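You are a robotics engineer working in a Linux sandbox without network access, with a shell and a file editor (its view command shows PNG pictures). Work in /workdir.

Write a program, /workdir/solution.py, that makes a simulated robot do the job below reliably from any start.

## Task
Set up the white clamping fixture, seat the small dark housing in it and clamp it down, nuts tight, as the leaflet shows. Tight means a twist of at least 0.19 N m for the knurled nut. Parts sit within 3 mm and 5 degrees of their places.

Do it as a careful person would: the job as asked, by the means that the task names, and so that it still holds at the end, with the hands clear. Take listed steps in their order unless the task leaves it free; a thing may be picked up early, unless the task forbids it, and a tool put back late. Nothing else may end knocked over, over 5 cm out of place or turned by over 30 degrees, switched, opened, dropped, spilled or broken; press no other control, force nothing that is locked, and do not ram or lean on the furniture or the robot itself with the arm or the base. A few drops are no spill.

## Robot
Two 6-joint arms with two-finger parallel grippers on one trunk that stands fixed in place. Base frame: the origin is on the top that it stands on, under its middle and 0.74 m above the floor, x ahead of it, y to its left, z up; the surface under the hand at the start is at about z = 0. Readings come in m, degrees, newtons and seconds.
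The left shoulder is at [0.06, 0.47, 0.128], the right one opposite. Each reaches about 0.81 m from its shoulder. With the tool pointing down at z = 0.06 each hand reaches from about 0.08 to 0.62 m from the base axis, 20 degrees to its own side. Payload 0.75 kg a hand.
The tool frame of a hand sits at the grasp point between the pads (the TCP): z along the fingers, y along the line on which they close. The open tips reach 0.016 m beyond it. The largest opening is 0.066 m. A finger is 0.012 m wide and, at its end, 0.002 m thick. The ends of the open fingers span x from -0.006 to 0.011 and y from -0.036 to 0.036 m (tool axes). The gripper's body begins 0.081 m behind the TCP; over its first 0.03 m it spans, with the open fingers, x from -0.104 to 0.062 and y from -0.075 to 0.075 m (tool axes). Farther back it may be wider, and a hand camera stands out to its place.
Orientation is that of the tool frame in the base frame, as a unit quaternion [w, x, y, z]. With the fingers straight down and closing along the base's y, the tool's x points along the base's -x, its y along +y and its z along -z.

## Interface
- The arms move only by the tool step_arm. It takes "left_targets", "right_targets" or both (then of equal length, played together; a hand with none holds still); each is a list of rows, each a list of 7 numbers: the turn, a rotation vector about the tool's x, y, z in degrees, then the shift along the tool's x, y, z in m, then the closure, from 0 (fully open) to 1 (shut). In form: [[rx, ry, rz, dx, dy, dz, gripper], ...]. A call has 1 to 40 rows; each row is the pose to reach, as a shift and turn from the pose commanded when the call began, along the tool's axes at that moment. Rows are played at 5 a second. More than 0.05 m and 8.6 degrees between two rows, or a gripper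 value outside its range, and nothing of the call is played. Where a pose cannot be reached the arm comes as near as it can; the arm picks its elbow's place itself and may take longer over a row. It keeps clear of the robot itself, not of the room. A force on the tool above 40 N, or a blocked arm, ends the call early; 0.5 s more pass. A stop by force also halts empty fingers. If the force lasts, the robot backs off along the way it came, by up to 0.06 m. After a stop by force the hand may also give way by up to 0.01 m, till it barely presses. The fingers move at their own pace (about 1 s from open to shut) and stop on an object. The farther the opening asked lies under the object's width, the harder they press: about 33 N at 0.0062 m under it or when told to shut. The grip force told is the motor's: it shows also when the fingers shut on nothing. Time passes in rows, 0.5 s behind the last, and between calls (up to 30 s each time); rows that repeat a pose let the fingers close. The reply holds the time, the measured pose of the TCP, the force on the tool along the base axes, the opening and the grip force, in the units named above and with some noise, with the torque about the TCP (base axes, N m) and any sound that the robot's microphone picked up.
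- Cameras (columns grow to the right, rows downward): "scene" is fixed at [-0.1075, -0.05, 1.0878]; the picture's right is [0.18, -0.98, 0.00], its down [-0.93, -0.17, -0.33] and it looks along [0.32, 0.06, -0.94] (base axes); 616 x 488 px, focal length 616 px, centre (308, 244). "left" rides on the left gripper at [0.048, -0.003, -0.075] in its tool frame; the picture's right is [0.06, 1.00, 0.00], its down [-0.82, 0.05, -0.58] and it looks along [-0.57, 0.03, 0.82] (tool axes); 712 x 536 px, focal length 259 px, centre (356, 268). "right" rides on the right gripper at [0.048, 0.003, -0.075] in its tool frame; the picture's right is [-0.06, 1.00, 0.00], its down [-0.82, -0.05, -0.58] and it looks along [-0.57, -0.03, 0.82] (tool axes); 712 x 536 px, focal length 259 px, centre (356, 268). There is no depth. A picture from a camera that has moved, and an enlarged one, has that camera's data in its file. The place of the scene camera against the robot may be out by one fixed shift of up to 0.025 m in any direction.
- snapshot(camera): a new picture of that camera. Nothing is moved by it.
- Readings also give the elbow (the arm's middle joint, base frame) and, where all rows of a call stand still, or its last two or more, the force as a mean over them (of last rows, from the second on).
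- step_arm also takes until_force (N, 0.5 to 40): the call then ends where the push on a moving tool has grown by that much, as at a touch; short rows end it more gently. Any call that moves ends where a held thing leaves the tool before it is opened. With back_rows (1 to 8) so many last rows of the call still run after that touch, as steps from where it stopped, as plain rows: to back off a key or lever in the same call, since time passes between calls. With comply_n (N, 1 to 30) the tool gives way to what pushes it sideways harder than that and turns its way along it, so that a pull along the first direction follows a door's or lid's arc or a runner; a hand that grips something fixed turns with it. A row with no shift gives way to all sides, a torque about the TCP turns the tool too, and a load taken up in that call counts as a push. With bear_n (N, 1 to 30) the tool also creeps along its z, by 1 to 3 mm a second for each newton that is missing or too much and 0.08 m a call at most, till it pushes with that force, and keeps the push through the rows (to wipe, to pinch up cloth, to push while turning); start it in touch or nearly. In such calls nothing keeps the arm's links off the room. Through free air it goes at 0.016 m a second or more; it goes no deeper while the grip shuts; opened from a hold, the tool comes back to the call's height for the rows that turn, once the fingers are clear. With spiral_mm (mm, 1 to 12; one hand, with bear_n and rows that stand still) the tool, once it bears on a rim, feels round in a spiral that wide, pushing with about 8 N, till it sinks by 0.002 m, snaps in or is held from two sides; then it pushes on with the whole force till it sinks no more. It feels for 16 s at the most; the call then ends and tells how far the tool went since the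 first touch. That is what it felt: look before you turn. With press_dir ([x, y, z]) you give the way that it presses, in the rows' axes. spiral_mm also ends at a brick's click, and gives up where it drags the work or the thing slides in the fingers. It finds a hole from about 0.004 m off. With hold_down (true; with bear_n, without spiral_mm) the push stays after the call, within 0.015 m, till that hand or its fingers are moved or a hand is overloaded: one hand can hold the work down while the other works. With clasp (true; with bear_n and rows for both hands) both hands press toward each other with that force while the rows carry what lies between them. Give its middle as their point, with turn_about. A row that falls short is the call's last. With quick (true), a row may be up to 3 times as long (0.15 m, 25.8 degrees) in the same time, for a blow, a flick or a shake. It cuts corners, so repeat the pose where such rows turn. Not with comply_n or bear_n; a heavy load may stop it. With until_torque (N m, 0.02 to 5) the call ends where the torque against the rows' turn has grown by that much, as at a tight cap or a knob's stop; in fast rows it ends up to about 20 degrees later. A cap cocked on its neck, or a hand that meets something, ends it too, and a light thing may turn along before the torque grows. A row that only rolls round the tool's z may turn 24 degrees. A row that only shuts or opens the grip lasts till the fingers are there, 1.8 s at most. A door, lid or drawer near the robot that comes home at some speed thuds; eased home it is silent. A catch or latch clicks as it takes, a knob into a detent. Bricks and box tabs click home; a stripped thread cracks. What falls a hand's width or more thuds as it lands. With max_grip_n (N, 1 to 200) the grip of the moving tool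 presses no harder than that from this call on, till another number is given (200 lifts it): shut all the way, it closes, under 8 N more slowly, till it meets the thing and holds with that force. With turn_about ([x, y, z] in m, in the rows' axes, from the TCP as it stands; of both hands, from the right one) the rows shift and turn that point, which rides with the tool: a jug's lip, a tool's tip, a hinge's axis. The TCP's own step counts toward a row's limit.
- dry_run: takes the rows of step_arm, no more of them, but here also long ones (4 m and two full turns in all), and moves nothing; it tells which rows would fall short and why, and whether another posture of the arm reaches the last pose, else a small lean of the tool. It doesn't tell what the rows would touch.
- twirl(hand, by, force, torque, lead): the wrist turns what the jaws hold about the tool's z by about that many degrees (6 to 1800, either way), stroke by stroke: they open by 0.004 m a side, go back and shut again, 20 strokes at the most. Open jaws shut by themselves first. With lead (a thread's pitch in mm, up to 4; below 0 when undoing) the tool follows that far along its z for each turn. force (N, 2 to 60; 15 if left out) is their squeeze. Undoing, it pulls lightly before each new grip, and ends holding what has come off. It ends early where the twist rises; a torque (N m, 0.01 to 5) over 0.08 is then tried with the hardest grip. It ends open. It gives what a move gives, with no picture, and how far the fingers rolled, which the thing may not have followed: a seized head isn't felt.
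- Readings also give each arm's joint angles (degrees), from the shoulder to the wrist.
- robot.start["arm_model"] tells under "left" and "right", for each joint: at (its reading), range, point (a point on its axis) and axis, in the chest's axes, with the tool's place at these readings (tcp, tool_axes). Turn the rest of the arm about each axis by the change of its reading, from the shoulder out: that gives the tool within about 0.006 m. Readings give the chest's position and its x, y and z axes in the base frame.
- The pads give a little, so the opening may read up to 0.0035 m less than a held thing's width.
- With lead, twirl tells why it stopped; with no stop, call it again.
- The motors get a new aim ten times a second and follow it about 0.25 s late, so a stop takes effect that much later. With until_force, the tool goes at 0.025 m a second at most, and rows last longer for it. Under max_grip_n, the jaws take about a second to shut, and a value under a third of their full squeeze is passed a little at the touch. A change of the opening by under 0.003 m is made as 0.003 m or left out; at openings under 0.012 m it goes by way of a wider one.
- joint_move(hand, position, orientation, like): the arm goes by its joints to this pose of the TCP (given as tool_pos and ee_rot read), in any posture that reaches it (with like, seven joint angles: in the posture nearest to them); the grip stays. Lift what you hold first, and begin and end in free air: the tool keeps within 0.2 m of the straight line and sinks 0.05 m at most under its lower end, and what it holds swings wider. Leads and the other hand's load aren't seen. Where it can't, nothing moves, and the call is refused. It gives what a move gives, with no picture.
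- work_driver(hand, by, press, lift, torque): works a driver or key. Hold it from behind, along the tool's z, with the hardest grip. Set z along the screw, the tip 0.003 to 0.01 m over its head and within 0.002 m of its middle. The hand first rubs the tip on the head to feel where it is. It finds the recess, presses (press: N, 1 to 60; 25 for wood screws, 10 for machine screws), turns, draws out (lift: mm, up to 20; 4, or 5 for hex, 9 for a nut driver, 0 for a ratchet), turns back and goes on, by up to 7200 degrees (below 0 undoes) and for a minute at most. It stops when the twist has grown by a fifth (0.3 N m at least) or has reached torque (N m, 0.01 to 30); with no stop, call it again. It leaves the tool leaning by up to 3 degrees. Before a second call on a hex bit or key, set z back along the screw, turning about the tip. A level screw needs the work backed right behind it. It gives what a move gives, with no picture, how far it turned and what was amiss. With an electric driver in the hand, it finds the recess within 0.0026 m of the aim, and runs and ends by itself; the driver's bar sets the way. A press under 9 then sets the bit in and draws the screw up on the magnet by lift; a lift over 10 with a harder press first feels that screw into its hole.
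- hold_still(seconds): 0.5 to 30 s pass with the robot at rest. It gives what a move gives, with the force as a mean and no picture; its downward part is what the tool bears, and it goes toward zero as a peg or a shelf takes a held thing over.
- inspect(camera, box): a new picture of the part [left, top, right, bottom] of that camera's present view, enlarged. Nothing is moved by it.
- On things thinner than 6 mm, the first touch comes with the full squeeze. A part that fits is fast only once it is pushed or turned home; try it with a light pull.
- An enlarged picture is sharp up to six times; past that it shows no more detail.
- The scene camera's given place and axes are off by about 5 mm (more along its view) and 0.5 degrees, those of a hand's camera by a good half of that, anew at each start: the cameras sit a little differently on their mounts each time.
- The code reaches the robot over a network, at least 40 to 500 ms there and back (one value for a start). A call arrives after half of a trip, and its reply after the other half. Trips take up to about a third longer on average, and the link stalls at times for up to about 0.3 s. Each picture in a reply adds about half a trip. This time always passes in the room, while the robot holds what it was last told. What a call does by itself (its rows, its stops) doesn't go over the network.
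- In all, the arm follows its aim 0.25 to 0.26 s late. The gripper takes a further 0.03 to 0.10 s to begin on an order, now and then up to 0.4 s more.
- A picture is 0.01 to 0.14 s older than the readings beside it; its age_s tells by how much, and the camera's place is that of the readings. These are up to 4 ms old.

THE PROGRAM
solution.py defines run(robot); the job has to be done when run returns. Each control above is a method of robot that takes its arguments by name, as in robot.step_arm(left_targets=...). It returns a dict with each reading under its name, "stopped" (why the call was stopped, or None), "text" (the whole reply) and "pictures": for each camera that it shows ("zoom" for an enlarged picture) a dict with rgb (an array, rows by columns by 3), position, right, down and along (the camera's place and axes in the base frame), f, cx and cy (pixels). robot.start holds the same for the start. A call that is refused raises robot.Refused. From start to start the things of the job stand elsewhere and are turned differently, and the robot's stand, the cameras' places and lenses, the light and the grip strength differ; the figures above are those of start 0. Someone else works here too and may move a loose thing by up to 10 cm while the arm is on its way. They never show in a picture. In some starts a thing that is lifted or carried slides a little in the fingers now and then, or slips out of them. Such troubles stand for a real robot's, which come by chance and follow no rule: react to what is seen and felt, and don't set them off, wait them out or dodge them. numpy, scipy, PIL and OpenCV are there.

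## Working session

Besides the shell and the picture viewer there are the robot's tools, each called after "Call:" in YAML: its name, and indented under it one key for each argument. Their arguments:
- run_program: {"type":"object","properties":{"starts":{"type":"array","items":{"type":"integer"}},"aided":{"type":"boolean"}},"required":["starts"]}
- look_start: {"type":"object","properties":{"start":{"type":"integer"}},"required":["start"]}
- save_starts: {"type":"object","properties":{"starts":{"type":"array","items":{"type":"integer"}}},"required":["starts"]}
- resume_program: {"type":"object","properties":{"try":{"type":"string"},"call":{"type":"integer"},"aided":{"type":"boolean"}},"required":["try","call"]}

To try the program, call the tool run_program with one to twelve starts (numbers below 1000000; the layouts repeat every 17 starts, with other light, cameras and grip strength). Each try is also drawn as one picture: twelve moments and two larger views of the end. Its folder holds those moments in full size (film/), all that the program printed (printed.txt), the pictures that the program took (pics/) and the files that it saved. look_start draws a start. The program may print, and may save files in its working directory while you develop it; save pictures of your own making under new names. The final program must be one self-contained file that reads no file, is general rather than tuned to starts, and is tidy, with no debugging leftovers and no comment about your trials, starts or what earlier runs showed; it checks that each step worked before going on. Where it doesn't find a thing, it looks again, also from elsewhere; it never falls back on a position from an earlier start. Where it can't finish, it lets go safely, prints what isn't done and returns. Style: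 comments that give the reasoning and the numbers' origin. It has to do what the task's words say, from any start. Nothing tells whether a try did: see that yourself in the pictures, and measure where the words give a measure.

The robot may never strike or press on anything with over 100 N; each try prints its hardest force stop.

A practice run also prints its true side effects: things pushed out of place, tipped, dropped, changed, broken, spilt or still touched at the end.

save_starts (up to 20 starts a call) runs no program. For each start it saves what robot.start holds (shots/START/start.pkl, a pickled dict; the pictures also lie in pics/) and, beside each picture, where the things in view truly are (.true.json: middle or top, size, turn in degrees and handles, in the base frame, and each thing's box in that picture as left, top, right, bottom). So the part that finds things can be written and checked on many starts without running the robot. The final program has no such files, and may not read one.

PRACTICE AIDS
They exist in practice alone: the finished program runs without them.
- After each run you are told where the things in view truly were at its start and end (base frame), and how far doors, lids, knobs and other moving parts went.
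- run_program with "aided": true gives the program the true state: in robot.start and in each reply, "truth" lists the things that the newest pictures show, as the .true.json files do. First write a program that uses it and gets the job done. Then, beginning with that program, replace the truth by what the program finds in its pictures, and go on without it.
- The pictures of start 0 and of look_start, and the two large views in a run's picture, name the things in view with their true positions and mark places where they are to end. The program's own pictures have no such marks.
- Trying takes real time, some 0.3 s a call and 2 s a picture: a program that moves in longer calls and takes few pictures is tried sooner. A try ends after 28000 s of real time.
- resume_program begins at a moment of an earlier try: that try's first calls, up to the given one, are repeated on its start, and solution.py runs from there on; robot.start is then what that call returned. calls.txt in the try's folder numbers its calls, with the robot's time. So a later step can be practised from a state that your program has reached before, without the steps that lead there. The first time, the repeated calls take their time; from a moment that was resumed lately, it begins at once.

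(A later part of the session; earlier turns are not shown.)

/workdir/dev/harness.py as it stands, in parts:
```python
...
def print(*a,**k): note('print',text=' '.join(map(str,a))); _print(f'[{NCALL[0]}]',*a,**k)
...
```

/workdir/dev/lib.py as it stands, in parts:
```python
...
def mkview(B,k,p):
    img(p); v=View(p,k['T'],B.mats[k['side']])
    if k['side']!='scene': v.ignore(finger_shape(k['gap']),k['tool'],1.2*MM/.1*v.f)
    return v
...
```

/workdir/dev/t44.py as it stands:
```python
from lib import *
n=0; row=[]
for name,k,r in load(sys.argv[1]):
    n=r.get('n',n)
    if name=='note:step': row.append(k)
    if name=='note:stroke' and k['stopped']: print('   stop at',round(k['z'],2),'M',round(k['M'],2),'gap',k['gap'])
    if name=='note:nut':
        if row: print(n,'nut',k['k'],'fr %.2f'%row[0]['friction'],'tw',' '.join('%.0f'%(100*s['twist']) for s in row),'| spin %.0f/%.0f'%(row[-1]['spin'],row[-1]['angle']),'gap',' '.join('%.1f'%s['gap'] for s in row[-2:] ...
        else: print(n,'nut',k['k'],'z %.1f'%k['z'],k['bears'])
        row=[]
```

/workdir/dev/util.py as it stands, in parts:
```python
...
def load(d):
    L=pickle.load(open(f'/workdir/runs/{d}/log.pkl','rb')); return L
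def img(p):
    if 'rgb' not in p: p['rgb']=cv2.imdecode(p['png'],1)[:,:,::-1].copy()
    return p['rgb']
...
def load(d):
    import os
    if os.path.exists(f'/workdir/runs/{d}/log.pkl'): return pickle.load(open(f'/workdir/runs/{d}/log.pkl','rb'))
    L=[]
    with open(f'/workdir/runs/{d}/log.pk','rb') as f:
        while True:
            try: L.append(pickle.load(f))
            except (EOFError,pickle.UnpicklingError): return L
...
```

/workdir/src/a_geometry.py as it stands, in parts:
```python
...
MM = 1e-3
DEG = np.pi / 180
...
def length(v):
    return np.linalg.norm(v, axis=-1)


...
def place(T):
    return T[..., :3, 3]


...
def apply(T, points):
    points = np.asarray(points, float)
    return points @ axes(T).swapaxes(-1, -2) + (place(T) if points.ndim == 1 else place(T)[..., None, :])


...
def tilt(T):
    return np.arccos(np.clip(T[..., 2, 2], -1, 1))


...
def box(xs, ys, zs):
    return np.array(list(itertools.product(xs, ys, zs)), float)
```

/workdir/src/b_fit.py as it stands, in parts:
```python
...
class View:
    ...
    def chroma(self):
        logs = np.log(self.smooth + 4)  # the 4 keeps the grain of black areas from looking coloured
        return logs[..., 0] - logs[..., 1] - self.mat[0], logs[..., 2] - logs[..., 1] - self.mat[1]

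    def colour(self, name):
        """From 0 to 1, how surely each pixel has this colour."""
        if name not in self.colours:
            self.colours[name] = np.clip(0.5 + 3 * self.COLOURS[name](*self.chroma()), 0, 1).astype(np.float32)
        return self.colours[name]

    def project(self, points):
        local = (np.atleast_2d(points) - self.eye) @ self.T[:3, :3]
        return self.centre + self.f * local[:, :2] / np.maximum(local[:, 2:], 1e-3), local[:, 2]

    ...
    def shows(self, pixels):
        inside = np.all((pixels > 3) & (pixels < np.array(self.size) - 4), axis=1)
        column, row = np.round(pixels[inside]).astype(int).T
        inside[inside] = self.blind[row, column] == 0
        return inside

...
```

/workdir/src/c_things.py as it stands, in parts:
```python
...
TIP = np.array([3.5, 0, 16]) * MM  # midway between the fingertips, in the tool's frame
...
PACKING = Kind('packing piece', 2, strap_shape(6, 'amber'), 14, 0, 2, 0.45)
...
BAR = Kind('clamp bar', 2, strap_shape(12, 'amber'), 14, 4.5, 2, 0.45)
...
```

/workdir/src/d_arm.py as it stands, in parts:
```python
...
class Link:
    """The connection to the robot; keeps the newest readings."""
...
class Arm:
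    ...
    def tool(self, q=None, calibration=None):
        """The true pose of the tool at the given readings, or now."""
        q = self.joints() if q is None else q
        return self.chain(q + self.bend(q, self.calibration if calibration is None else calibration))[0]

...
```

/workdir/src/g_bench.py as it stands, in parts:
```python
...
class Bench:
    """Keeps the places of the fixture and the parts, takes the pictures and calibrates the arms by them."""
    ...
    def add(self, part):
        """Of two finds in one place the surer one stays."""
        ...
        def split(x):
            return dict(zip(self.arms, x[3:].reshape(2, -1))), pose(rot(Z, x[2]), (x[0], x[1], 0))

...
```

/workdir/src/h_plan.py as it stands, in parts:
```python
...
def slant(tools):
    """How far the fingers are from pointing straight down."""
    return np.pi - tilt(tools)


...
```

```bash
cd /workdir/runs; for d in 023_* 021_*; do echo $d $(stat -c '%y' $d/film.png | cut -c12-19) $(ls -t $d/state_*.pz | tail -1 | xargs stat -c '%y' | cut -c12-19) $(ls -t $d/state_*.pz | head -1 | xargs stat -c '%y' | cut -c12-19) $(wc -l < $d/calls.txt) $(du -sh $d | cut -f1); done; df -h /workdir | tail -1; cd ../dev; python t44.py 023_start18 | head -60 | cut -c1-220
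```

```text
023_start17 00:00:00 12:25:27 13:04:34 1021 357M
023_start18 00:00:00 12:25:56 13:03:39 3662 228M
023_start19 00:00:00 12:25:29 12:34:32 701 151M
023_start20 00:00:00 12:25:28 12:29:41 550 225M
023_start21 00:00:00 12:24:58 12:39:36 389 120M
023_start22 00:00:00 12:25:56 12:34:06 586 177M
023_start23 00:00:00 12:25:30 12:41:09 475 171M
023_start26 00:00:00 12:24:57 12:56:16 3502 169M
023_start29 00:00:00 12:25:53 13:27:12 1091 164M
023_start31 00:00:00 12:24:57 12:58:26 4283 170M
023_start32 00:00:00 12:25:57 12:59:06 3962 200M
023_start33 00:00:00 12:24:57 12:40:08 655 265M
021_start0 00:00:00 10:33:26 10:39:50 169 54M
021_start10 00:00:00 10:33:20 11:06:04 759 200M
021_start11 00:00:00 10:33:25 10:41:32 407 114M
021_start13 00:00:00 10:32:53 10:47:26 712 198M
021_start2 00:00:00 10:32:53 10:37:39 127 44M
021_start4 00:00:00 10:32:53 10:38:57 220 89M
021_start7 00:00:00 10:33:27 11:10:47 916 237M
021_start8 00:00:00 10:32:53 10:39:09 167 59M
/dev/vda        252G  7.6G   74G  10% /
671 nut 0 z 161.5 False
727 nut 1 z 161.5 False
768 nut 2 z 161.5 False
831 nut 3 z 161.5 False
838 nut 0 z 160.5 False
847 nut 3 z 160.5 False
   stop at 160.59 M -0.18 gap 23.0
863 nut 1 fr 0.01 tw 13 -7 | spin 7/8 gap 24.7 24.0 yaw [-14.0] [-14.0] F [-0.3, -1.7, 0.3]
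   stop at 161.33 M -0.18 gap 23.3
887 nut 2 fr 0.01 tw 12 15 22 22 21 23 21 25 24 22 25 25 27 29 | spin 55/56 gap 24.7 24.7 yaw [] [] F [1.1, 0.1, 0.3]
   stop at 160.43 M -0.24 gap 23.3
899 nut 0 fr 0.06 tw 32 | spin 2/4 gap 23.3 yaw [-47.0] [-47.0] F [-1.4, -2.8, -0.7]
   stop at 160.45 M -0.32 gap 23.3
911 nut 3 fr 0.02 tw 28 31 | spin 6/8 gap 23.5 24.0 yaw [40.0] [38.0] F [0.3, -1.2, -0.2]
925 nut 1 fr 0.06 tw 9 -10 | spin 8/8 gap 24.7 24.0 yaw [-14.0] [-14.0] F [-1.2, -2.1, -0.4]
934 nut 2 fr 0.02 tw 23 24 31 | spin 11/12 gap 24.0 24.0 yaw [] [] F [-1.0, -1.7, 0.8]
948 nut 0 fr 0.04 tw 37 | spin 3/4 gap 23.3 yaw [-47.0] [-47.0] F [0.8, -0.2, 0.2]
957 nut 3 fr 0.02 tw 37 | spin 3/4 gap 23.5 yaw [38.0] [38.0] F [0.3, -0.3, 2.1]
970 nut 1 fr 0.06 tw 8 1 -10 | spin 12/12 gap 24.2 23.5 yaw [-14.0] [-14.0] F [-1.0, -1.1, 1.3]
983 nut 2 fr 0.06 tw 15 23 31 | spin 11/12 gap 23.3 23.3 yaw [] [] F [0.5, -1.1, -1.1]
991 nut 0 fr 0.01 tw 36 | spin 3/4 gap 23.3 yaw [-48.0] [-48.0] F [1.3, -0.5, -0.1]
1004 nut 3 fr 0.03 tw 37 | spin 3/4 gap 23.5 yaw [38.0] [38.0] F [-0.9, -1.9, 2.2]
1019 nut 1 fr 0.05 tw 8 -8 | spin 8/8 gap 24.7 24.0 yaw [-14.0] [-14.0] F [-1.3, -3.0, 0.8]
1030 nut 2 fr 0.04 tw 1 16 25 30 | spin 15/16 gap 23.3 23.3 yaw [] [] F [0.8, -1.0, 1.5]
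1041 nut 0 fr 0.02 tw 34 | spin 3/4 gap 23.3 yaw [-48.0] [-48.0] F [0.2, -0.5, 0.0]
1048 nut 3 fr 0.04 tw 37 | spin 3/4 gap 23.3 yaw [37.0] [37.0] F [-0.1, -0.5, 0.1]
1056 nut 1 fr 0.03 tw 10 -4 | spin 8/8 gap 24.7 24.0 yaw [-14.0] [-14.0] F [0.9, -0.6, 0.8]
1070 nut 2 fr 0.05 tw -8 -1 13 23 21 33 | spin 23/24 gap 23.3 23.3 yaw [] [] F [0.8, -1.2, 0.8]
1078 nut 0 fr 0.02 tw 45 | spin 3/4 gap 23.3 yaw [-48.0] [-48.0] F [1.0, 0.3, 1.7]
1087 nut 3 fr 0.03 tw 39 | spin 3/4 gap 23.3 yaw [36.0] [36.0] F [1.3, -0.3, 2.2]
1099 nut 1 fr 0.03 tw -7 2 7 14 29 | spin 19/20 gap 23.3 23.3 yaw [-14.0] [-14.0] F [0.6, -2.2, 0.0]
1110 nut 2 fr 0.08 tw 8 5 -11 | spin 12/12 gap 24.5 23.8 yaw [] [] F [-1.1, -1.8, -0.5]
1123 nut 0 fr 0.07 tw 35 | spin 3/4 gap 23.3 yaw [-48.0] [-48.0] F [2.6, 1.8, 1.4]
1136 nut 3 fr 0.00 tw 39 | spin 3/4 gap 23.3 yaw [35.0] [35.0] F [0.5, -1.7, -0.1]
1145 nut 1 fr 0.05 tw 10 3 -10 | spin 12/12 gap 24.2 23.5 yaw [-14.0] [-14.0] F [0.6, 1.4, 1.7]
1156 nut 2 fr -0.00 tw 18 10 -3 | spin 12/12 gap 24.5 24.0 yaw [] [] F [0.7, 0.1, 1.9]
1165 nut 0 fr 0.01 tw 38 | spin 3/4 gap 23.3 yaw [-49.0] [-49.0] F [2.2, 0.9, -0.2]
1174 nut 3 fr 0.02 tw 31 | spin 3/4 gap 23.3 yaw [35.0] [35.0] F [0.5, -0.4, 3.4]
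1184 nut 1 fr 0.04 tw 11 6 -4 | spin 12/12 gap 24.2 23.5 yaw [-14.0] [-14.0] F [-1.0, -2.0, -0.1]
1194 nut 2 fr 0.06 tw 9 4 -12 | spin 12/12 gap 24.7 24.0 yaw [] [] F [1.3, 0.9, 0.3]
1206 nut 0 fr 0.06 tw 31 | spin 3/4 gap 23.3 yaw [-49.0] [-49.0] F [0.5, -1.4, 0.1]
1214 nut 3 fr 0.05 tw 28 | spin 3/4 gap 23.3 yaw [35.0] [35.0] F [-1.0, -1.1, 0.7]
1226 nut 1 fr 0.04 tw -7 1 7 16 23 41 | spin 23/24 gap 23.0 23.3 yaw [-14.0] [-15.0] F [0.0, -1.3, 0.3]
1238 nut 2 fr 0.04 tw 15 9 -8 | spin 12/12 gap 24.5 24.0 yaw [] [] F [-0.1, 0.7, 1.1]
1248 nut 0 fr 0.02 tw 37 | spin 3/4 gap 23.3 yaw [-49.0] [-49.0] F [0.7, -0.4, 0.0]
1258 nut 3 fr 0.01 tw 35 | spin 3/4 gap 23.3 yaw [34.0] [34.0] F [0.1, 0.2, 0.9]
1268 nut 1 fr 0.02 tw 16 3 | spin 8/8 gap 24.7 24.2 yaw [-15.0] [-15.0] F [0.2, 0.0, -0.1]
1278 nut 2 fr 0.06 tw 7 5 -6 | spin 12/12 gap 24.7 24.0 yaw [] [] F [0.0, -1.8, 0.3]
1286 nut 0 fr 0.02 tw 37 | spin 3/4 gap 23.3 yaw [-49.0] [-49.0] F [1.4, 1.7, 0.4]
1295 nut 3 fr 0.03 tw 29 | spin 3/4 gap 23.3 yaw [34.0] [34.0] F [-0.8, -1.8, 0.2]
1308 nut 1 fr -0.01 tw 18 -5 | spin 8/8 gap 24.7 24.2 yaw [-15.0] [-15.0] F [-0.1, 0.7, 0.7]
1316 nut 2 fr 0.04 tw 17 -8 | spin 8/8 gap 24.7 24.2 yaw [] [] F [-2.2, -2.3, 0.2]
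1325 nut 0 fr 0.05 tw 31 | spin 3/4 gap 23.3 yaw [-49.0] [-49.0] F [1.5, 2.2, 0.5]
1334 nut 3 fr 0.06 tw 28 37 | spin 7/8 gap 23.0 23.3 yaw [34.0] [33.0] F [1.5, 0.7, 0.5]
1348 nut 1 fr 0.00 tw -3 1 6 17 24 40 | spin 23/24 gap 23.0 23.3 yaw [-15.0] [-15.0] F [0.7, -0.6, -0.1]
1358 nut 2 fr 0.04 tw 16 -12 | spin 8/8 gap 24.7 24.2 yaw [] [] F [-1.5, -0.9, 2.0]
1369 nut 0 fr 0.03 tw 38 | spin 3/4 gap 23.3 yaw [-50.0] [-50.0] F [-1.2, -1.1, 0.2]
1380 nut 3 fr 0.04 tw 22 33 | spin 7/8 gap 23.0 23.3 yaw [33.0] [32.0] F [1.8, 0.8, 0.9]
1392 nut 1 fr 0.04 tw 7 -8 | spin 8/8 gap 24.7 24.2 yaw [-15.0] [-15.0] F [-0.1, -0.1, 3.2]
1401 nut 2 fr 0.06 tw 10 -10 | spin 8/8 gap 24.7 24.5 yaw [] [] F [-2.4, -2.4, 0.2]Traceback (most recent call last):
  File "/workdir/dev/t44.py", line 8, in <module>
    if row: print(n,'nut',k['k'],'fr %.2f'%row[0]['friction'],'tw',' '.join('%.0f'%(100*s['twist']) for s in row),'| spin %.0f/%.0f'%(row[-1]['spin'],row[-1]['angle']),'gap',' '.join('%.1f'%s['gap'] for s in row[-2:]),'yaw',row[0]['yaw'],row[-1]['yaw'],'F',row[-1]['F'])
            ~~~~~^^^^^^^^^^^^^^^^^^^^^^^^^^^^^^^^^^^^^^^^^^^^^^^^^^^^^^^^^^^^^^^^^^^^^^^^^^^^^^^^^^^^^^^^^^^^^^^^^^^^^^^^^^^^^^^^^^^^^^^^^^^^^^^^^^^^^^^^^^^^^^^^^^^^^^^^^^^^^^^^^^^^^^^^^^^^^^^^^^^^^^^^^^^^^^^^^^^^^^^^^^^^^^^^^^^^^^^^^^^^^^^^^^^^^^^^^^^^^^^^^^^^^^^^^^^^^
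BrokenPipeError: [Errno 32] Broken pipe
```

```bash
cd /workdir/dev; cat util.py; cat > t50.py <<'EOF'
from lib import *
for d in sys.argv[1:]:
    n=0; truth=[]; side=None; seen=set(); print('==',d)
    for name,k,r in load(d):
        n=r.get('n',n)
        if r.get('truth'): truth=r['truth']
        if name=='note:view': side=k['side']
        if name=='note:checkpoint' and 'housing' in k['tag']: break
        if name=='note:amber' and k['support']>.3 and k['kind']=='packing piece':
            c=[t for t in truth if t['name'] in('clamp bar','brass packing piece') and length((np.array(t['centre'])-place(k['T']))[:2])<.02]
            if c: print(n,side,c[0]['name'][:5],c[0]['centre'],'lead %.2f red %.2f sup %.2f'%(k['lead'],k['red'],k['support']),'close' if k['closely'] else '', 'WRONG' if (k['lead']*(2 if k['closely'] else .5)+6*(k['red']-.48)>0)!=(c[0]['name'][0]=='b') else '')
EOF
python t50.py 023_start21 023_start33 023_start23 | head -90
```

```text
import pickle, cv2, numpy as np, glob
def load(d):
    L=pickle.load(open(f'/workdir/runs/{d}/log.pkl','rb')); return L
def img(p):
    if 'rgb' not in p: p['rgb']=cv2.imdecode(p['png'],1)[:,:,::-1].copy()
    return p['rgb']
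def pics(L):
    out=[]; st=None
    for i,(n,k,r) in enumerate(L):
        if 'left_tool_pos' in r: st=r
        for c,p in r['pictures'].items():
            p['cam']=k.get('camera',c); p['i']=i; p['st']=st; p['zoom']=c=='zoom'; out.append(p)
    return out
def tile(ims,cols,out,scale=1,labels=None):
    h=max(i.shape[0] for i in ims); w=max(i.shape[1] for i in ims); T=[]
    for j,i in enumerate(ims):
        if i.ndim==2: i=np.dstack([i]*3)
        t=np.zeros((h,w,3),np.uint8); t[:i.shape[0],:i.shape[1]]=i[:,:,::-1]
        if scale!=1: t=cv2.resize(t,None,fx=scale,fy=scale,interpolation=cv2.INTER_AREA if scale<1 else cv2.INTER_CUBIC)
        if labels: cv2.putText(t,str(labels[j]),(4,14),0,0.45,(0,255,255),1)
        T.append(t)
    while len(T)%cols: T.append(T[0]*0)
    cv2.imwrite(out,np.vstack([np.hstack(T[i:i+cols]) for i in range(0,len(T),cols)]))
def load(d):
    import os
    if os.path.exists(f'/workdir/runs/{d}/log.pkl'): return pickle.load(open(f'/workdir/runs/{d}/log.pkl','rb'))
    L=[]
    with open(f'/workdir/runs/{d}/log.pk','rb') as f:
        while True:
            try: L.append(pickle.load(f))
            except (EOFError,pickle.UnpicklingError): return L
_load=load
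def load(d):
    L=_load(d); i=[n for n,k,r in L].index('start'); return [L[i]]+L[:i]+L[i+1:]
== 023_start21
34 scene clamp [0.203, -0.198, 0.006] lead -0.05 red 0.48 sup 0.88  
35 scene clamp [0.203, -0.198, 0.006] lead -0.07 red 0.48 sup 0.91  
35 scene clamp [0.261, -0.158, 0.006] lead 0.21 red 0.48 sup 0.85  WRONG
36 scene brass [0.302, 0.142, 0.008] lead -0.22 red 0.48 sup 0.58  WRONG
37 scene brass [0.302, 0.142, 0.008] lead 0.29 red 0.48 sup 0.92  
38 scene clamp [0.203, -0.198, 0.006] lead -0.13 red 0.48 sup 0.71  
39 scene brass [0.352, 0.095, 0.011] lead 0.26 red 0.58 sup 0.91  
39 scene clamp [0.261, -0.158, 0.006] lead 0.24 red 0.48 sup 0.87  WRONG
40 scene brass [0.352, 0.095, 0.011] lead 0.29 red 0.58 sup 0.95  
40 scene brass [0.302, 0.142, 0.008] lead 0.31 red 0.48 sup 0.92  
41 scene brass [0.352, 0.095, 0.011] lead 0.30 red 0.58 sup 0.95  
41 scene brass [0.302, 0.142, 0.008] lead 0.29 red 0.48 sup 0.90  
110 right clamp [0.261, -0.158, 0.006] lead -0.03 red 0.42 sup 0.89 close 
138 right brass [0.352, 0.095, 0.011] lead -0.02 red 0.60 sup 0.79 close 
140 right brass [0.352, 0.095, 0.011] lead 0.05 red 0.60 sup 0.99 close 
154 right brass [0.217, -0.065, 0.003] lead 0.02 red 0.58 sup 0.98 close 
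== 023_start33
34 scene clamp [0.135, -0.298, 0.006] lead 0.01 red 0.38 sup 0.92  
34 scene clamp [0.177, -0.127, 0.006] lead 0.08 red 0.48 sup 0.99  WRONG
35 scene clamp [0.135, -0.298, 0.006] lead -0.00 red 0.38 sup 0.95  
35 scene clamp [0.177, -0.127, 0.006] lead 0.09 red 0.48 sup 0.95  WRONG
35 scene brass [0.229, 0.006, 0.003] lead 0.04 red 0.54 sup 0.99  
36 scene brass [0.229, 0.006, 0.003] lead 0.08 red 0.54 sup 1.00  
37 scene brass [0.321, 0.22, 0.003] lead 0.12 red 0.59 sup 0.80  
38 scene clamp [0.177, -0.127, 0.006] lead 0.05 red 0.48 sup 0.94  WRONG
39 scene brass [0.229, 0.006, 0.003] lead 0.12 red 0.54 sup 1.00  
40 scene brass [0.321, 0.22, 0.003] lead 0.28 red 0.59 sup 0.84  
41 scene brass [0.321, 0.22, 0.003] lead 0.23 red 0.59 sup 0.88  
111 left brass [0.229, 0.006, 0.003] lead 0.05 red 0.57 sup 0.95 close 
135 right clamp [0.177, -0.127, 0.006] lead -0.01 red 0.42 sup 0.91 close 
== 023_start23
34 scene clamp [0.112, -0.157, 0.006] lead 0.00 red 0.48 sup 0.99  
34 scene clamp [0.084, -0.327, 0.006] lead 0.24 red 0.48 sup 0.95  WRONG
35 scene clamp [0.112, -0.157, 0.006] lead 0.05 red 0.48 sup 0.97  WRONG
35 scene clamp [0.084, -0.327, 0.006] lead 0.27 red 0.48 sup 0.97  WRONG
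36 scene brass [0.286, 0.052, 0.003] lead 0.33 red 0.58 sup 0.91  
36 scene brass [0.303, 0.099, 0.011] lead -0.00 red 0.59 sup 0.68  
39 scene brass [0.286, 0.052, 0.003] lead 0.12 red 0.58 sup 0.89  
39 scene brass [0.303, 0.099, 0.011] lead -0.05 red 0.59 sup 0.53  
40 scene brass [0.286, 0.052, 0.003] lead 0.02 red 0.58 sup 0.77  
40 scene brass [0.303, 0.099, 0.011] lead 0.02 red 0.59 sup 0.69  
114 right clamp [0.084, -0.327, 0.006] lead -0.04 red 0.42 sup 0.89 close 
127 scene clamp [0.108, -0.351, 0.007] lead -0.21 red 0.41 sup 0.53  
127 scene clamp [0.112, -0.157, 0.006] lead 0.03 red 0.48 sup 1.00  WRONG
128 scene clamp [0.108, -0.351, 0.007] lead -0.18 red 0.40 sup 0.51  
128 scene clamp [0.112, -0.157, 0.006] lead 0.05 red 0.48 sup 0.97  WRONG
129 scene brass [0.286, 0.052, 0.003] lead 0.29 red 0.58 sup 0.86  
129 scene brass [0.303, 0.099, 0.011] lead -0.00 red 0.59 sup 0.68  
132 scene brass [0.286, 0.052, 0.003] lead 0.10 red 0.58 sup 0.84  
133 scene brass [0.286, 0.052, 0.003] lead 0.02 red 0.58 sup 0.79  
133 scene brass [0.303, 0.099, 0.011] lead 0.02 red 0.59 sup 0.66  
136 right clamp [0.112, -0.157, 0.006] lead -0.04 red 0.41 sup 0.86 close 
157 right brass [0.286, 0.052, 0.003] lead 0.07 red 0.60 sup 0.86 close 
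```

```bash
cd /workdir/dev; sed -n 1,95p ../src/b_fit.py; cat > t51.py <<'EOF'
from lib import *
rows=[]
for d in sorted(glob.glob('/workdir/runs/023_*'))+sorted(glob.glob('/workdir/runs/021_*')):
    d=d.split('/')[-1]; L=load(d); st=L[0][2]
    for p in st['pictures'].values(): img(p)
    B=Bench(Link(types.SimpleNamespace(start=st)))
    truth=[]; last=None; done=set()
    for name,k,r in L:
        if r.get('truth'): truth=r['truth']
        if r['pictures'] and name!='start': last=list(r['pictures'].values())[0]; last['n']=r['n']
        if name=='note:view': vk=k; v=None
        if name=='note:amber' and k['support']>.5:
            c=[t for t in truth if t['name'] in('clamp bar','brass packing piece') and length((np.array(t['centre'])-place(k['T']))[:2])<.015]
            key=(vk['side'],tuple(c[0]['centre']),k['closely']) if c else None
            if not c or key in done or c[0]['centre'][2]>.03: continue
            done.add(key); v=v or mkview(B,vk,last); kind=PACKING if k['kind'][0]=='p' else BAR
            px=v.project(apply(k['T'],box(np.linspace(-0.02,0.02,21),(-0.003,0,0.003),[kind.height])))[0]
            col,row=np.rint(px[v.shows(px)]).astype(int).T; m=v.colour('amber')[row,col]>.5
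            if m.sum()<5: continue
            rows.append((d,last['n'],vk['side'],k['closely'],c[0]['name'][0]=='b',np.median(v.smooth[row,col][m],0),np.median(v.chroma()[0][row,col][m]),np.median(v.chroma()[1][row,col][m]),B.mats[vk['side']]))
pickle.dump(rows,open('../tmp/amber.pk','wb')); print(len(rows))
EOF
time python t51.py
```

```text
# ---------------------------------------------------------------- shapes and their fit to pictures

class Shape:
    """A rigid thing in its own frame, given in mm.

    solids: (corners of a convex piece, contrast). rims: (closed line, side it is seen from, contrast).
    Contrast says how the edge looks from inside to outside: BRIGHT, DARK, ANY or the thing's own
    COLOUR; an UNSEEN solid only hides and blocks.
    """
    BRIGHT, DARK, ANY, COLOUR, UNSEEN = range(5)

    def __init__(self, solids, rims=(), colour=None):
        self.solids = [(corners * MM, contrast) for corners, contrast in solids]
        self.rims = [(line * MM, np.array(side, float), contrast) for line, side, contrast in rims]
        self.faces = [np.unique(ConvexHull(corners).equations.round(7), axis=0) for corners, _ in self.solids]
        self.corners = np.vstack([corners for corners, _ in self.solids])
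        self.colour = colour

    def skin(self):
        """Points all over the surface, some 6 mm apart."""
        points = []
        for corners, _ in self.solids:
            for triangle in corners[ConvexHull(corners).simplices]:
                n = 1 + int(length(triangle - np.roll(triangle, 1, 0)).max() / (4 * MM))
                points.append(np.array([(i, j, n - i - j) for i in range(n + 1) for j in range(n + 1 - i)]) @ triangle / n)
        points = np.vstack(points)
        return points[np.unique(np.rint(points / (6 * MM)), axis=0, return_index=True)[1]]

    def hides(self, points, eye, margin=-0.3 * MM):
        """Which lines of sight from the points to the eye (own frame) pass through a solid."""
        hidden = np.zeros(len(points), bool)
        way = eye - points
        for faces in self.faces:
            slope = way @ faces[:, :3].T
            with np.errstate(divide='ignore', invalid='ignore'):
                reach = (margin - points @ faces[:, :3].T - faces[:, 3]) / slope
            hidden |= np.where(slope < 0, reach, 0).max(1) < np.where(slope >= 0, reach, 1).min(1, initial=1)
        return hidden

    def outlines(self, view, T):
        """The closed lines that the camera can see: number, points, pixels and contrast."""
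        for number, (corners, contrast) in enumerate(self.solids):
            pixels, depth = view.project(apply(T, corners))
            if contrast != Shape.UNSEEN and depth.min() > 0.01:
                order = cv2.convexHull(pixels.astype(np.float32), returnPoints=False)[:, 0]
                yield number, corners[order], pixels[order], contrast
        eye = apply(inverse(T), view.eye)
        for number, (line, side, contrast) in enumerate(self.rims, len(self.solids)):
            pixels, depth = view.project(apply(T, line))
            if depth.min() > 0.01 and (eye - line[0]) @ side > 0:
                way = 1 if cv2.contourArea(pixels.astype(np.float32), oriented=True) > 0 else -1
                yield number, line[::way], pixels[::way], contrast

    def edge_points(self, view, T, spacing):
        """Visible points on the edges: place (own frame), pixel, outward normal in the picture, contrast, line's number."""
        found = [(np.zeros((0, 3)), np.zeros((0, 2)), np.zeros((0, 2), int))]
        for number, line, pixels, contrast in self.outlines(view, T):
            sides = np.roll(pixels, -1, 0) - pixels
            lengths = np.linalg.norm(sides, axis=1) + 1e-9
            run = np.r_[0, np.cumsum(lengths)]
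            count = int(np.clip(run[-1] / spacing, 12, 1500))
            at = (np.arange(count) + 0.5) * run[-1] / count
            k = np.searchsorted(run, at) - 1
            share = ((at - run[k]) / lengths[k])[:, None]
            found.append((line[k] + share * (np.roll(line, -1, 0) - line)[k],
                          np.c_[sides[k, 1], -sides[k, 0]] / lengths[k, None], np.tile((contrast, number), (count, 1))))
        points, normals, labels = map(np.concatenate, zip(*found))
        pixels, _ = view.project(apply(T, points))
        keep = view.shows(pixels)
        keep[keep] = ~self.hides(points[keep], apply(inverse(T), view.eye))
        return points[keep], pixels[keep], normals[keep], *labels[keep].T

    def silhouette(self, view, T):
        mask = np.zeros(view.size[::-1], np.uint8)
        for corners, _ in self.solids:
            pixels, depth = view.project(apply(T, corners))
            if (depth > 0.01).sum() >= 3:
                hull = cv2.convexHull(np.clip(pixels[depth > 0.01], -1e4, 1e4).astype(np.float32))
                cv2.fillConvexPoly(mask, np.round(hull * 16).astype(np.int32), 1, shift=4)
        return mask


class View:
    """A picture with the pose of its camera (x right, y down, z along the view)."""

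    # Each colour as a test on log(red / green) and log(blue / green), counted from the mat's own values,
    # which cancels the camera's colour cast. Above zero is that colour.
    COLOURS = {'blue': lambda r, b: b - 0.45,
               'amber': lambda r, b: np.minimum(-b - 0.25, r),
               'red': lambda r, b: np.minimum(r - 0.85, b + 0.4),
               'mat': lambda r, b: 3 * (0.14 - np.hypot(r, b))}

    def __init__(self, picture, T, mat=(0, 0)):
172
real	0m16.563s
user	0m14.684s
sys	0m1.805s
```

```bash
cd /workdir/dev; sed -n 95,135p ../src/b_fit.py; cat > t52.py <<'EOF'
from lib import *
rows=pickle.load(open('../tmp/amber.pk','rb'))
for grp,f in (('scene',lambda r:r[2]=='scene'),('hand',lambda r:r[2]!='scene')):
  for brass in (True,False):
    R=[r for r in rows if f(r) and r[4]==brass]
    for sat in (False,True):
        S=[r for r in R if (r[5][0]>=235)==sat]
        if S: print(grp,'brass' if brass else 'bar  ','sat' if sat else 'ok ',len(S),'red',np.percentile([r[6] for r in S],[0,5,50,95,100]),'blue',np.percentile([r[7] for r in S],[0,5,50,95,100]))
for r in rows:
    if r[5][0]>=235: print(r[0],r[1],r[2],'brass' if r[4] else 'bar',r[5].round(),'%.2f %.2f'%(r[6],r[7]))
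EOF
python t52.py
```

```text
    def __init__(self, picture, T, mat=(0, 0)):
        self.mat = mat
        self.rgb = np.asarray(picture['rgb'])
        self.smooth = cv2.GaussianBlur(self.rgb.astype(np.float32), (0, 0), 0.6)
        self.size = self.rgb.shape[1::-1]
        self.f = picture['f']
        self.centre = np.array([picture['cx'], picture['cy']]) - 0.5  # arrays count from a pixel's middle
        self.T = T
        self.blind = np.zeros(self.rgb.shape[:2], np.uint8)
        self.colours = {}

    @property
    def eye(self):
        return self.T[:3, 3]

    def chroma(self):
        logs = np.log(self.smooth + 4)  # the 4 keeps the grain of black areas from looking coloured
        return logs[..., 0] - logs[..., 1] - self.mat[0], logs[..., 2] - logs[..., 1] - self.mat[1]

    def colour(self, name):
        """From 0 to 1, how surely each pixel has this colour."""
        if name not in self.colours:
            self.colours[name] = np.clip(0.5 + 3 * self.COLOURS[name](*self.chroma()), 0, 1).astype(np.float32)
        return self.colours[name]

    def project(self, points):
        local = (np.atleast_2d(points) - self.eye) @ self.T[:3, :3]
        return self.centre + self.f * local[:, :2] / np.maximum(local[:, 2:], 1e-3), local[:, 2]

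    def pixels_for(self, sizes, point):
        """How many pixels these sizes (mm) take up at a point; at least two."""
        return np.maximum(2, np.rint(np.array(sizes) * MM * self.f / max(self.project(point)[1][0], 0.03))).astype(int)

    def window(self, point, width):
        """The box to enlarge so that this width round a point is seen; the pictures stay sharp up to six times."""
        (middle,), (depth,) = self.project(point)
        half = np.array(self.size) / 2 * np.clip(width * self.f / max(depth, 0.03) / self.size[1], 1 / 6, 1)
        middle = np.clip(middle, half, self.size - half)
        return [*(middle - half), *(middle + half)]

    def on_level(self, pixels, z):
scene brass ok  21 red [0.337 0.382 0.59  0.608 0.614] blue [-0.858 -0.774 -0.729 -0.297 -0.279]
scene brass sat 3 red [0.375 0.389 0.514 0.52  0.521] blue [-0.661 -0.658 -0.629 -0.43  -0.408]
scene bar   ok  10 red [0.36  0.367 0.393 0.429 0.43 ] blue [-1.959 -1.655 -0.921 -0.684 -0.635]
scene bar   sat 16 red [0.347 0.357 0.379 0.417 0.438] blue [-1.477 -1.221 -0.728 -0.588 -0.567]
hand brass ok  75 red [0.279 0.355 0.573 0.609 0.621] blue [-1.294 -0.87  -0.696 -0.297 -0.266]
hand bar   ok  46 red [0.253 0.298 0.418 0.44  0.458] blue [-2.043 -1.652 -1.033 -0.494 -0.284]
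hand bar   sat 1 red [0.391 0.391 0.391 0.391 0.391] blue [-0.801 -0.801 -0.801 -0.801 -0.801]
023_start17 34 scene bar [245. 209.  53.] 0.41 -1.14
023_start18 34 scene bar [246. 193.  31.] 0.44 -1.48
023_start18 364 right bar [244. 190.  63.] 0.39 -0.80
023_start19 34 scene bar [238. 197.  61.] 0.40 -0.94
023_start21 34 scene bar [249. 211.  82.] 0.36 -0.70
023_start21 35 scene bar [246. 205.  68.] 0.38 -0.85
023_start21 279 scene bar [250. 215.  91.] 0.35 -0.62
023_start23 34 scene bar [252. 203.  86.] 0.36 -0.59
023_start23 34 scene bar [244. 192.  78.] 0.38 -0.64
023_start23 127 scene bar [238. 185.  68.] 0.40 -0.72
023_start26 34 scene bar [240. 195.  56.] 0.39 -0.98
023_start26 35 scene bar [243. 199.  67.] 0.38 -0.83
023_start26 35 scene brass [254. 209. 109.] 0.37 -0.41
023_start26 36 scene brass [245. 175.  72.] 0.51 -0.63
023_start29 34 scene bar [236. 196.  79.] 0.36 -0.66
023_start31 34 scene bar [245. 208.  77.] 0.39 -0.74
023_start31 34 scene bar [246. 208.  73.] 0.39 -0.79
023_start33 34 scene bar [236. 201.  93.] 0.37 -0.57
023_start33 34 scene bar [239. 204.  86.] 0.37 -0.65
023_start33 35 scene brass [238. 174.  72.] 0.52 -0.66
```

```bash
cd /workdir/dev; cat > t52.py <<'EOF'
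from lib import *
rows=pickle.load(open('../tmp/amber.pk','rb'))
M=np.array([r[8] for r in rows]); print(M.mean(0),M.std(0),M.sum(1).std())
m=M.mean(0)
def hue(r):
    R,B=np.exp(r[6]+m[0]),np.exp(r[7]+m[1]); return (R-1)/(R-B)
for grp,f in (('scene',lambda r:r[2]=='scene'),('hand',lambda r:r[2]!='scene')):
  for brass in (True,False):
    S=[r for r in rows if f(r) and r[4]==brass]
    print(grp,brass,np.sort([hue(r) for r in S]).round(2))
im=np.full((600,900,3),255,np.uint8)
for r in rows:
    cv2.circle(im,(int((r[7]+2.1)*450),int((0.7-r[6])*1100)),5 if r[2]=='scene' else 3,(255,0,0) if r[4] else (0,0,255),-1 if r[5][0]<235 else 1)
for x in np.arange(-2,0,.25): cv2.putText(im,'%.2f'%x,(int((x+2.1)*450),590),0,.4,(0,0,0))
for y in np.arange(.2,.7,.05): cv2.putText(im,'%.2f'%y,(0,int((0.7-y)*1100)),0,.4,(0,0,0))
cv2.imwrite('../tmp/a.png',im)
for r in rows:
    if r[4] and r[6]<.5: print(r[0],r[1],r[2],r[3],r[5].round(),'%.2f %.2f'%(r[6],r[7]),'%.2f'%hue(r))
EOF
python t52.py
```

```text
[-0.204 -0.208] [0.026 0.028] 0.02085587
scene True [0.26 0.29 0.32 0.34 0.39 0.39 0.41 0.42 0.43 0.43 0.44 0.44 0.44 0.44 0.44 0.44 0.44 0.44 0.44 0.44 0.44 0.45 0.45 0.45]
scene False [0.2  0.22 0.22 0.22 0.22 0.22 0.22 0.23 0.23 0.23 0.23 0.23 0.24 0.24 0.24 0.24 0.24 0.25 0.25 0.25 0.25 0.25 0.25 0.25 0.26 0.26]
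hand True [0.15 0.15 0.27 0.28 0.29 0.29 0.3  0.31 0.31 0.32 0.33 0.33 0.33 0.33 0.34 0.34 0.34 0.35 0.35 0.35 0.35 0.38 0.38 0.39 0.39 0.4  0.41 0.41 0.41 0.42 0.42 0.42 0.42
 0.42 0.42 0.42 0.42 0.43 0.43 0.43 0.43 0.43 0.43 0.43 0.43 0.43 0.43 0.43 0.43 0.43 0.44 0.44 0.44 0.44 0.44 0.44 0.44 0.44 0.44 0.44 0.44 0.44 0.44 0.45 0.45 0.45
 0.45 0.45 0.45 0.45 0.45 0.45 0.45 0.45 0.46]
hand False [0.1  0.14 0.15 0.17 0.21 0.23 0.23 0.23 0.23 0.23 0.23 0.23 0.24 0.24 0.24 0.24 0.24 0.24 0.24 0.24 0.24 0.24 0.24 0.24 0.24 0.24 0.24 0.25 0.25 0.25 0.25 0.25 0.25
 0.26 0.26 0.26 0.26 0.26 0.26 0.26 0.27 0.27 0.27 0.27 0.27 0.28 0.28]
023_start17 34 scene False [91. 81. 49.] 0.38 -0.28 0.34
023_start19 290 right True [52. 41. 21.] 0.40 -0.37 0.33
023_start19 335 right True [80. 67. 40.] 0.37 -0.32 0.31
023_start19 353 right True [74. 61. 37.] 0.40 -0.30 0.35
023_start19 383 right True [68. 59. 35.] 0.35 -0.28 0.29
023_start19 414 right True [79. 65. 38.] 0.40 -0.30 0.35
023_start19 431 right True [84. 72. 42.] 0.42 -0.30 0.38
023_start19 496 right True [88. 73. 44.] 0.38 -0.30 0.33
023_start19 512 right True [80. 67. 39.] 0.38 -0.31 0.33
023_start19 559 right True [74. 63. 37.] 0.39 -0.31 0.34
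023_start19 588 right True [94. 72. 40.] 0.45 -0.37 0.39
023_start19 604 right True [63. 49. 25.] 0.42 -0.38 0.35
023_start19 620 right True [92. 77. 46.] 0.39 -0.30 0.34
023_start19 649 right True [51. 42. 22.] 0.38 -0.38 0.30
023_start19 665 right True [89. 73. 41.] 0.40 -0.34 0.34
023_start19 697 right True [74. 63. 39.] 0.37 -0.28 0.33
023_start19 698 right False [60. 45. 20.] 0.48 -0.53 0.38
023_start21 36 scene False [232. 193. 104.] 0.39 -0.35 0.32
023_start22 36 scene False [85. 73. 41.] 0.34 -0.30 0.26
023_start22 295 right True [52. 47. 24.] 0.28 -0.35 0.15
023_start22 346 left False [55. 43.  6.] 0.47 -1.28 0.28
023_start22 389 right False [59. 46. 22.] 0.43 -0.42 0.35
023_start22 421 left False [67. 46.  6.] 0.50 -1.29 0.31
023_start22 531 right True [72. 60. 34.] 0.36 -0.31 0.29
023_start22 551 right True [121.  89.  42.] 0.49 -0.48 0.40
023_start22 567 right True [69. 59. 33.] 0.34 -0.27 0.27
023_start22 582 right True [46. 42. 21.] 0.28 -0.36 0.15
023_start23 46 right False [85. 63. 32.] 0.48 -0.38 0.42
023_start26 35 scene False [254. 209. 109.] 0.37 -0.41 0.29
```

View /workdir/tmp/a.png

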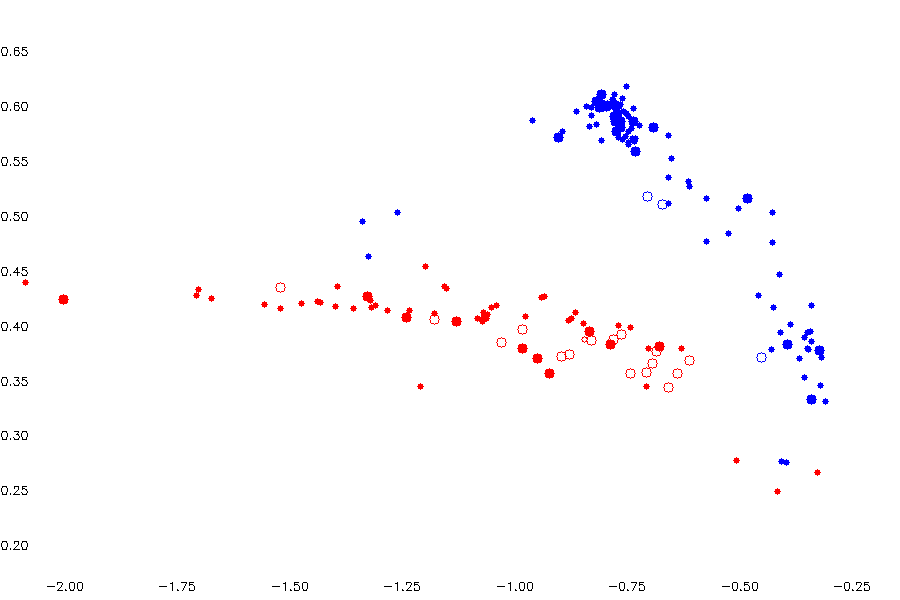

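```bash
cd /workdir/dev; python show.py 023_start19 140 262 pick grip load plan print checkpoint lower | cut -c1-170; cat t21.py
```

```text
140 lower short=2.539 F=0.2
141 lower short=2.466 F=2.4
142 lower short=2.393 F=2.2
143 lower short=2.424 F=7.4
144 grip nose pad off (0.0,0.1,0.0)(-0.1,1.9,-1.1) gap 38.4 F 16.3 [0.2, 3.2, 8.5]
147 load nose pad change (0.1,-1.0,0.2)(-0.3,0.0,0.6) sup 0.99 gap 38.4
147 plan nose pad right cost 0.6 relay 3.1 slant 7
149 load nose pad change (-0.2,-1.4,1.1)(-0.2,-0.2,0.8) sup 0.88 gap 38.4
157 lower short=0.161 F=2.4
162 checkpoint put on a packing piece left 18 t 338.5
164 pick packing piece moved (3.9,10.5,-1.7)(1.2,1.4,-0.3) at (371,84,7) slant 14
166 pick packing piece moved (32.0,-3.5,176.8)(-0.1,-1.0,-0.2) at (371,83,7) slant 18
168 lower short=6.69 F=0.0
169 lower short=1.588 F=0.6
170 lower short=1.569 F=7.8
171 grip packing piece off (-0.6,0.6,0.1)(-0.6,-1.4,0.1) gap 13.2 F 33.2 [-2.7, -5.1, 0.3]
174 load packing piece change (9.9,-0.0,2.8)(0.9,-0.5,-1.4) sup 0.87 gap 13.2
174 plan packing piece right cost 2.2 relay 2.9 slant 13
176 load packing piece change (-5.4,-0.5,-1.3)(-0.1,0.3,0.1) sup 0.92 gap 13.2
181 lower short=-2.311 F=-0.1
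182 load packing piece change (3.6,1.2,0.8)(-0.1,-0.1,-0.1) sup 0.99 gap 13.2
188 checkpoint put on a packing piece left 17 t 382.1
230 pick packing piece moved (-3.5,-1.2,-1.9)(-9.3,-8.8,-2.8) at (371,7,5) slant 3
233 lower short=0.519 F=0.6
234 grip packing piece off (0.0,0.7,-0.0)(0.8,0.1,0.1) gap 13.4 F 33.1 [1.3, 3.5, 1.2]
237 load packing piece change (49.5,-2.2,2.4)(-1.4,-1.1,-2.1) sup 0.90 gap 5.0
237 plan packing piece right cost inf relay 2.9 slant 91
239 load packing piece change (0.4,-0.7,-0.0)(1.3,0.0,-0.7) sup 0.93 gap 5.0
241 lower short=-0.195 F=-0.3
245 pick packing piece moved (-54.9,86.1,139.8)(-5.7,6.8,10.4) at (184,-154,10) slant 0
247 lower short=1.168 F=7.5
248 grip packing piece off (-0.2,-0.0,-0.2)(-0.0,1.9,0.5) gap 5.2 F 32.6 [0.5, 1.3, 2.9]
251 load packing piece change (17.7,-0.2,1.4)(-1.5,-0.1,4.9) sup 0.92 gap 5.2
251 plan packing piece right cost inf relay 2.9 slant 90
253 load packing piece change (-1.1,-1.2,-0.1)(-0.2,-0.1,1.6) sup 0.87 gap 5.2
255 lower short=0.423 F=-0.4
259 pick packing piece moved (3.0,71.9,2.5)(-8.6,-1.0,8.8) at (163,-210,9) slant 0
261 lower short=0.911 F=1.7
262 grip packing piece off (-0.5,0.1,0.2)(0.3,0.6,0.3) gap 5.2 F 32.7 [0.3, -0.5, 1.2]
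from lib import *
d=sys.argv[1]; a,b=map(int,sys.argv[2:4]); last=None
for name,k,r in load(d):
    if a<=r.get('n',-1)<=b and r.get('truth'):
        s=[(t['name'].split()[-1],*[round(x*1e3) for x in t['centre']],round(t['yaw'])) for t in r['truth'] if any(w in t['name'] for w in sys.argv[4:]) and t['centre'][2]>.1]
        if s!=last and s: print(r['n'],s)
        last=s
```

```bash
cd /workdir/dev; python show.py 023_start22 130 200 pick grip load plan print checkpoint | cut -c1-170; cat pics.py
```

```text
130 load nose pad change (-0.2,-0.2,0.3)(-0.2,0.0,0.4) sup 0.71 gap 36.2
139 checkpoint put on a packing piece left 18 t 289.3
141 pick packing piece moved (0.7,0.3,-0.1)(-1.4,1.5,1.0) at (354,76,9) slant 9
147 grip packing piece off (-0.5,0.3,-0.0)(-0.2,-0.6,0.2) gap 13.3 F 32.1 [-0.4, -0.6, 3.3]
150 load packing piece change (1.9,-0.2,0.4)(-0.7,0.0,0.2) sup 0.95 gap 13.3
150 plan packing piece right cost 1.2 relay 3.1 slant 7
152 load packing piece change (-1.0,2.2,-0.1)(0.4,0.1,-1.4) sup 0.91 gap 13.3
158 load packing piece change (-0.9,-0.6,-0.1)(0.0,0.1,0.3) sup 0.92 gap 13.3
164 checkpoint put on a packing piece left 17 t 334.0
167 pick packing piece moved (0.4,126.4,125.7)(-2.1,1.3,8.2) at (349,154,8) slant 14
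171 grip packing piece off (0.1,0.2,0.1)(0.6,-0.5,0.6) gap 5.3 F 32.3 [0.7, -0.8, 2.8]
174 load packing piece change (9.2,-4.3,0.7)(-1.1,0.6,3.5) sup 0.91 gap 5.3
174 plan packing piece left cost inf relay 2.8 slant 86
176 load packing piece change (0.1,2.6,0.2)(-0.4,-0.3,-0.5) sup 0.96 gap 5.3
183 pick packing piece moved (-58.2,-73.7,-5.1)(4.6,-5.4,13.4) at (292,55,13) slant 3
188 grip packing piece off (-0.0,0.4,-0.1)(2.7,0.0,1.5) gap 5.3 F 31.6 [-0.2, -0.8, 3.3]
191 load packing piece change (-2.5,-2.1,-0.2)(-2.8,-0.1,1.5) sup 0.76 gap 5.3
191 plan packing piece right cost inf relay 2.9 slant 92
193 load packing piece change (-0.7,10.2,0.0)(0.6,0.1,3.2) sup 0.95 gap 5.3
199 pick packing piece moved (22.7,-65.9,-4.4)(-8.1,-2.4,10.2) at (162,-233,10) slant 0
from lib import *
# pics.py run cols scale n n n ... : the pictures of these calls
d=sys.argv[1]; ns=list(map(int,sys.argv[4:])); L=load(d); P={r['n']:list(r['pictures'].values())[0] for n,k,r in L if r.get('n') in ns and r['pictures']}
ns=[n for n in ns if n in P]; tile([img(P[n]) for n in ns],int(sys.argv[2]),'/workdir/tmp/a.png',float(sys.argv[3]),ns)
```

```bash
cd /workdir/dev; python pics.py 023_start19 3 0.5 230 237 239 245 251 253 259 267 273; cat > t53.py <<'EOF'
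from lib import *
d=sys.argv[1]; a,b=map(int,sys.argv[2:4]); w=sys.argv[4]; L=load(d); B=None
n=0;last=None
for name,k,r in L:
    n=r.get('n',n)
    if not a<=n<=b: continue
    if r.get('truth'):
        s=[(*[round(x*1e3) for x in t['centre']],round(t['yaw']),[round(x*1e3) for x in t['size']]) for t in r['truth'] if w in t['name']]
        if s!=last and s: print(n,s)
        last=s or last
    if name=='note:view' and k['side']!='scene': tool=k['tool']
    if name=='note:load': T=tool@k['after']; print(n,'   load at',(place(T)/MM).round(),'tilt %.0f'%(tilt(T)/DEG),'slant %.0f'%(slant(tool)/DEG),'side %.0f'%(np.arcsin(tool[2,1])/DEG), 'tip',(apply(tool,TIP)/MM).round())
    if name=='note:pick': T=k['after']; print(n,'   pick at',(place(T)/MM).round(),'tilt %.0f'%(tilt(T)/DEG))
    if name=='note:grip': T=k['got']; print(n,'   grip tip',(apply(T,TIP)/MM).round(),'side %.0f'%(np.arcsin(T[2,1])/DEG),k['gap'])
EOF
python t53.py 023_start19 225 275 brass
```

```text
225 [(374, 5, 7, -80, [14, 78, 6]), (370, -83, 92, -90, [14, 78, 6])]
230    pick at [371.   7.   5.] tilt 41
234    grip tip [387.   7.   0.] side -0 0.0134
235 [(373, 5, 24, 91, [14, 78, 6]), (370, -83, 92, -90, [14, 78, 6])]
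236 [(374, 6, 46, 81, [14, 78, 6]), (370, -83, 92, -90, [14, 78, 6])]
237 [(374, 7, 46, 80, [14, 78, 6]), (370, -83, 92, -90, [14, 78, 6])]
237    load at [370.   9.  45.] tilt 92 slant 3 side -1 tip [388.   9.  38.]
238 [(187, -163, 31, 124, [14, 78, 6]), (370, -83, 92, -90, [14, 78, 6])]
239    load at [ 185. -164.   29.] tilt 53 slant 39 side 39 tip [ 168. -166.   26.]
240 [(192, -160, 17, 125, [14, 78, 6]), (370, -83, 92, -90, [14, 78, 6])]
241 [(192, -160, 10, 125, [14, 78, 6]), (370, -83, 92, -90, [14, 78, 6])]
242 [(191, -160, 7, 120, [14, 78, 6]), (370, -83, 92, -90, [14, 78, 6])]
243 [(188, -154, 7, 115, [14, 78, 6]), (370, -83, 92, -90, [14, 78, 6])]
245    pick at [ 184. -154.   10.] tilt 72
248 [(186, -151, 7, -62, [14, 78, 6]), (370, -83, 92, -90, [14, 78, 6])]
248    grip tip [ 182. -150.    0.] side -0 0.0052
249 [(187, -148, 21, 45, [14, 78, 6]), (370, -83, 92, -90, [14, 78, 6])]
250 [(187, -147, 35, 59, [14, 78, 6]), (370, -83, 92, -90, [14, 78, 6])]
251 [(187, -147, 35, 56, [14, 78, 6]), (370, -83, 92, -90, [14, 78, 6])]
251    load at [ 186. -149.   33.] tilt 89 slant 0 side 0 tip [ 183. -147.   28.]
252 [(172, -212, 35, -171, [14, 78, 6]), (370, -83, 92, -90, [14, 78, 6])]
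253    load at [ 168. -211.   30.] tilt 41 slant 48 side 47 tip [ 164. -213.   30.]
254 [(175, -210, 18, -169, [14, 78, 6]), (370, -83, 92, -90, [14, 78, 6])]
255 [(175, -210, 11, -169, [14, 78, 6]), (370, -83, 92, -90, [14, 78, 6])]
256 [(174, -210, 7, -176, [14, 78, 6]), (370, -83, 92, -90, [14, 78, 6])]
257 [(167, -211, 7, -180, [14, 78, 6]), (370, -83, 92, -90, [14, 78, 6])]
259    pick at [ 163. -210.    9.] tilt 72
262 [(170, -211, 7, -158, [14, 78, 6]), (370, -83, 92, -90, [14, 78, 6])]
262    grip tip [ 166. -211.    0.] side 0 0.0052
263 [(170, -210, 23, 117, [14, 78, 6]), (370, -83, 92, -90, [14, 78, 6])]
264 [(169, -209, 38, 109, [14, 78, 6]), (370, -83, 92, -90, [14, 78, 6])]
265    load at [ 164. -208.   36.] tilt 86 slant 0 side 0 tip [ 166. -210.   31.]
266 [(172, -210, 35, -113, [14, 78, 6]), (370, -83, 92, -90, [14, 78, 6])]
267    load at [ 169. -208.   32.] tilt 43 slant 44 side -43 tip [ 165. -213.   30.]
268 [(173, -212, 18, -110, [14, 78, 6]), (370, -83, 92, -90, [14, 78, 6])]
269 [(173, -211, 11, -110, [14, 78, 6]), (370, -83, 92, -90, [14, 78, 6])]
270 [(173, -212, 9, -110, [14, 78, 6]), (370, -83, 92, -90, [14, 78, 6])]
271 [(173, -213, 7, -106, [14, 78, 6]), (370, -83, 92, -90, [14, 78, 6])]
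272 [(171, -220, 7, -90, [14, 78, 6]), (370, -83, 92, -90, [14, 78, 6])]
274    pick at [ 165. -220.   12.] tilt 89
```

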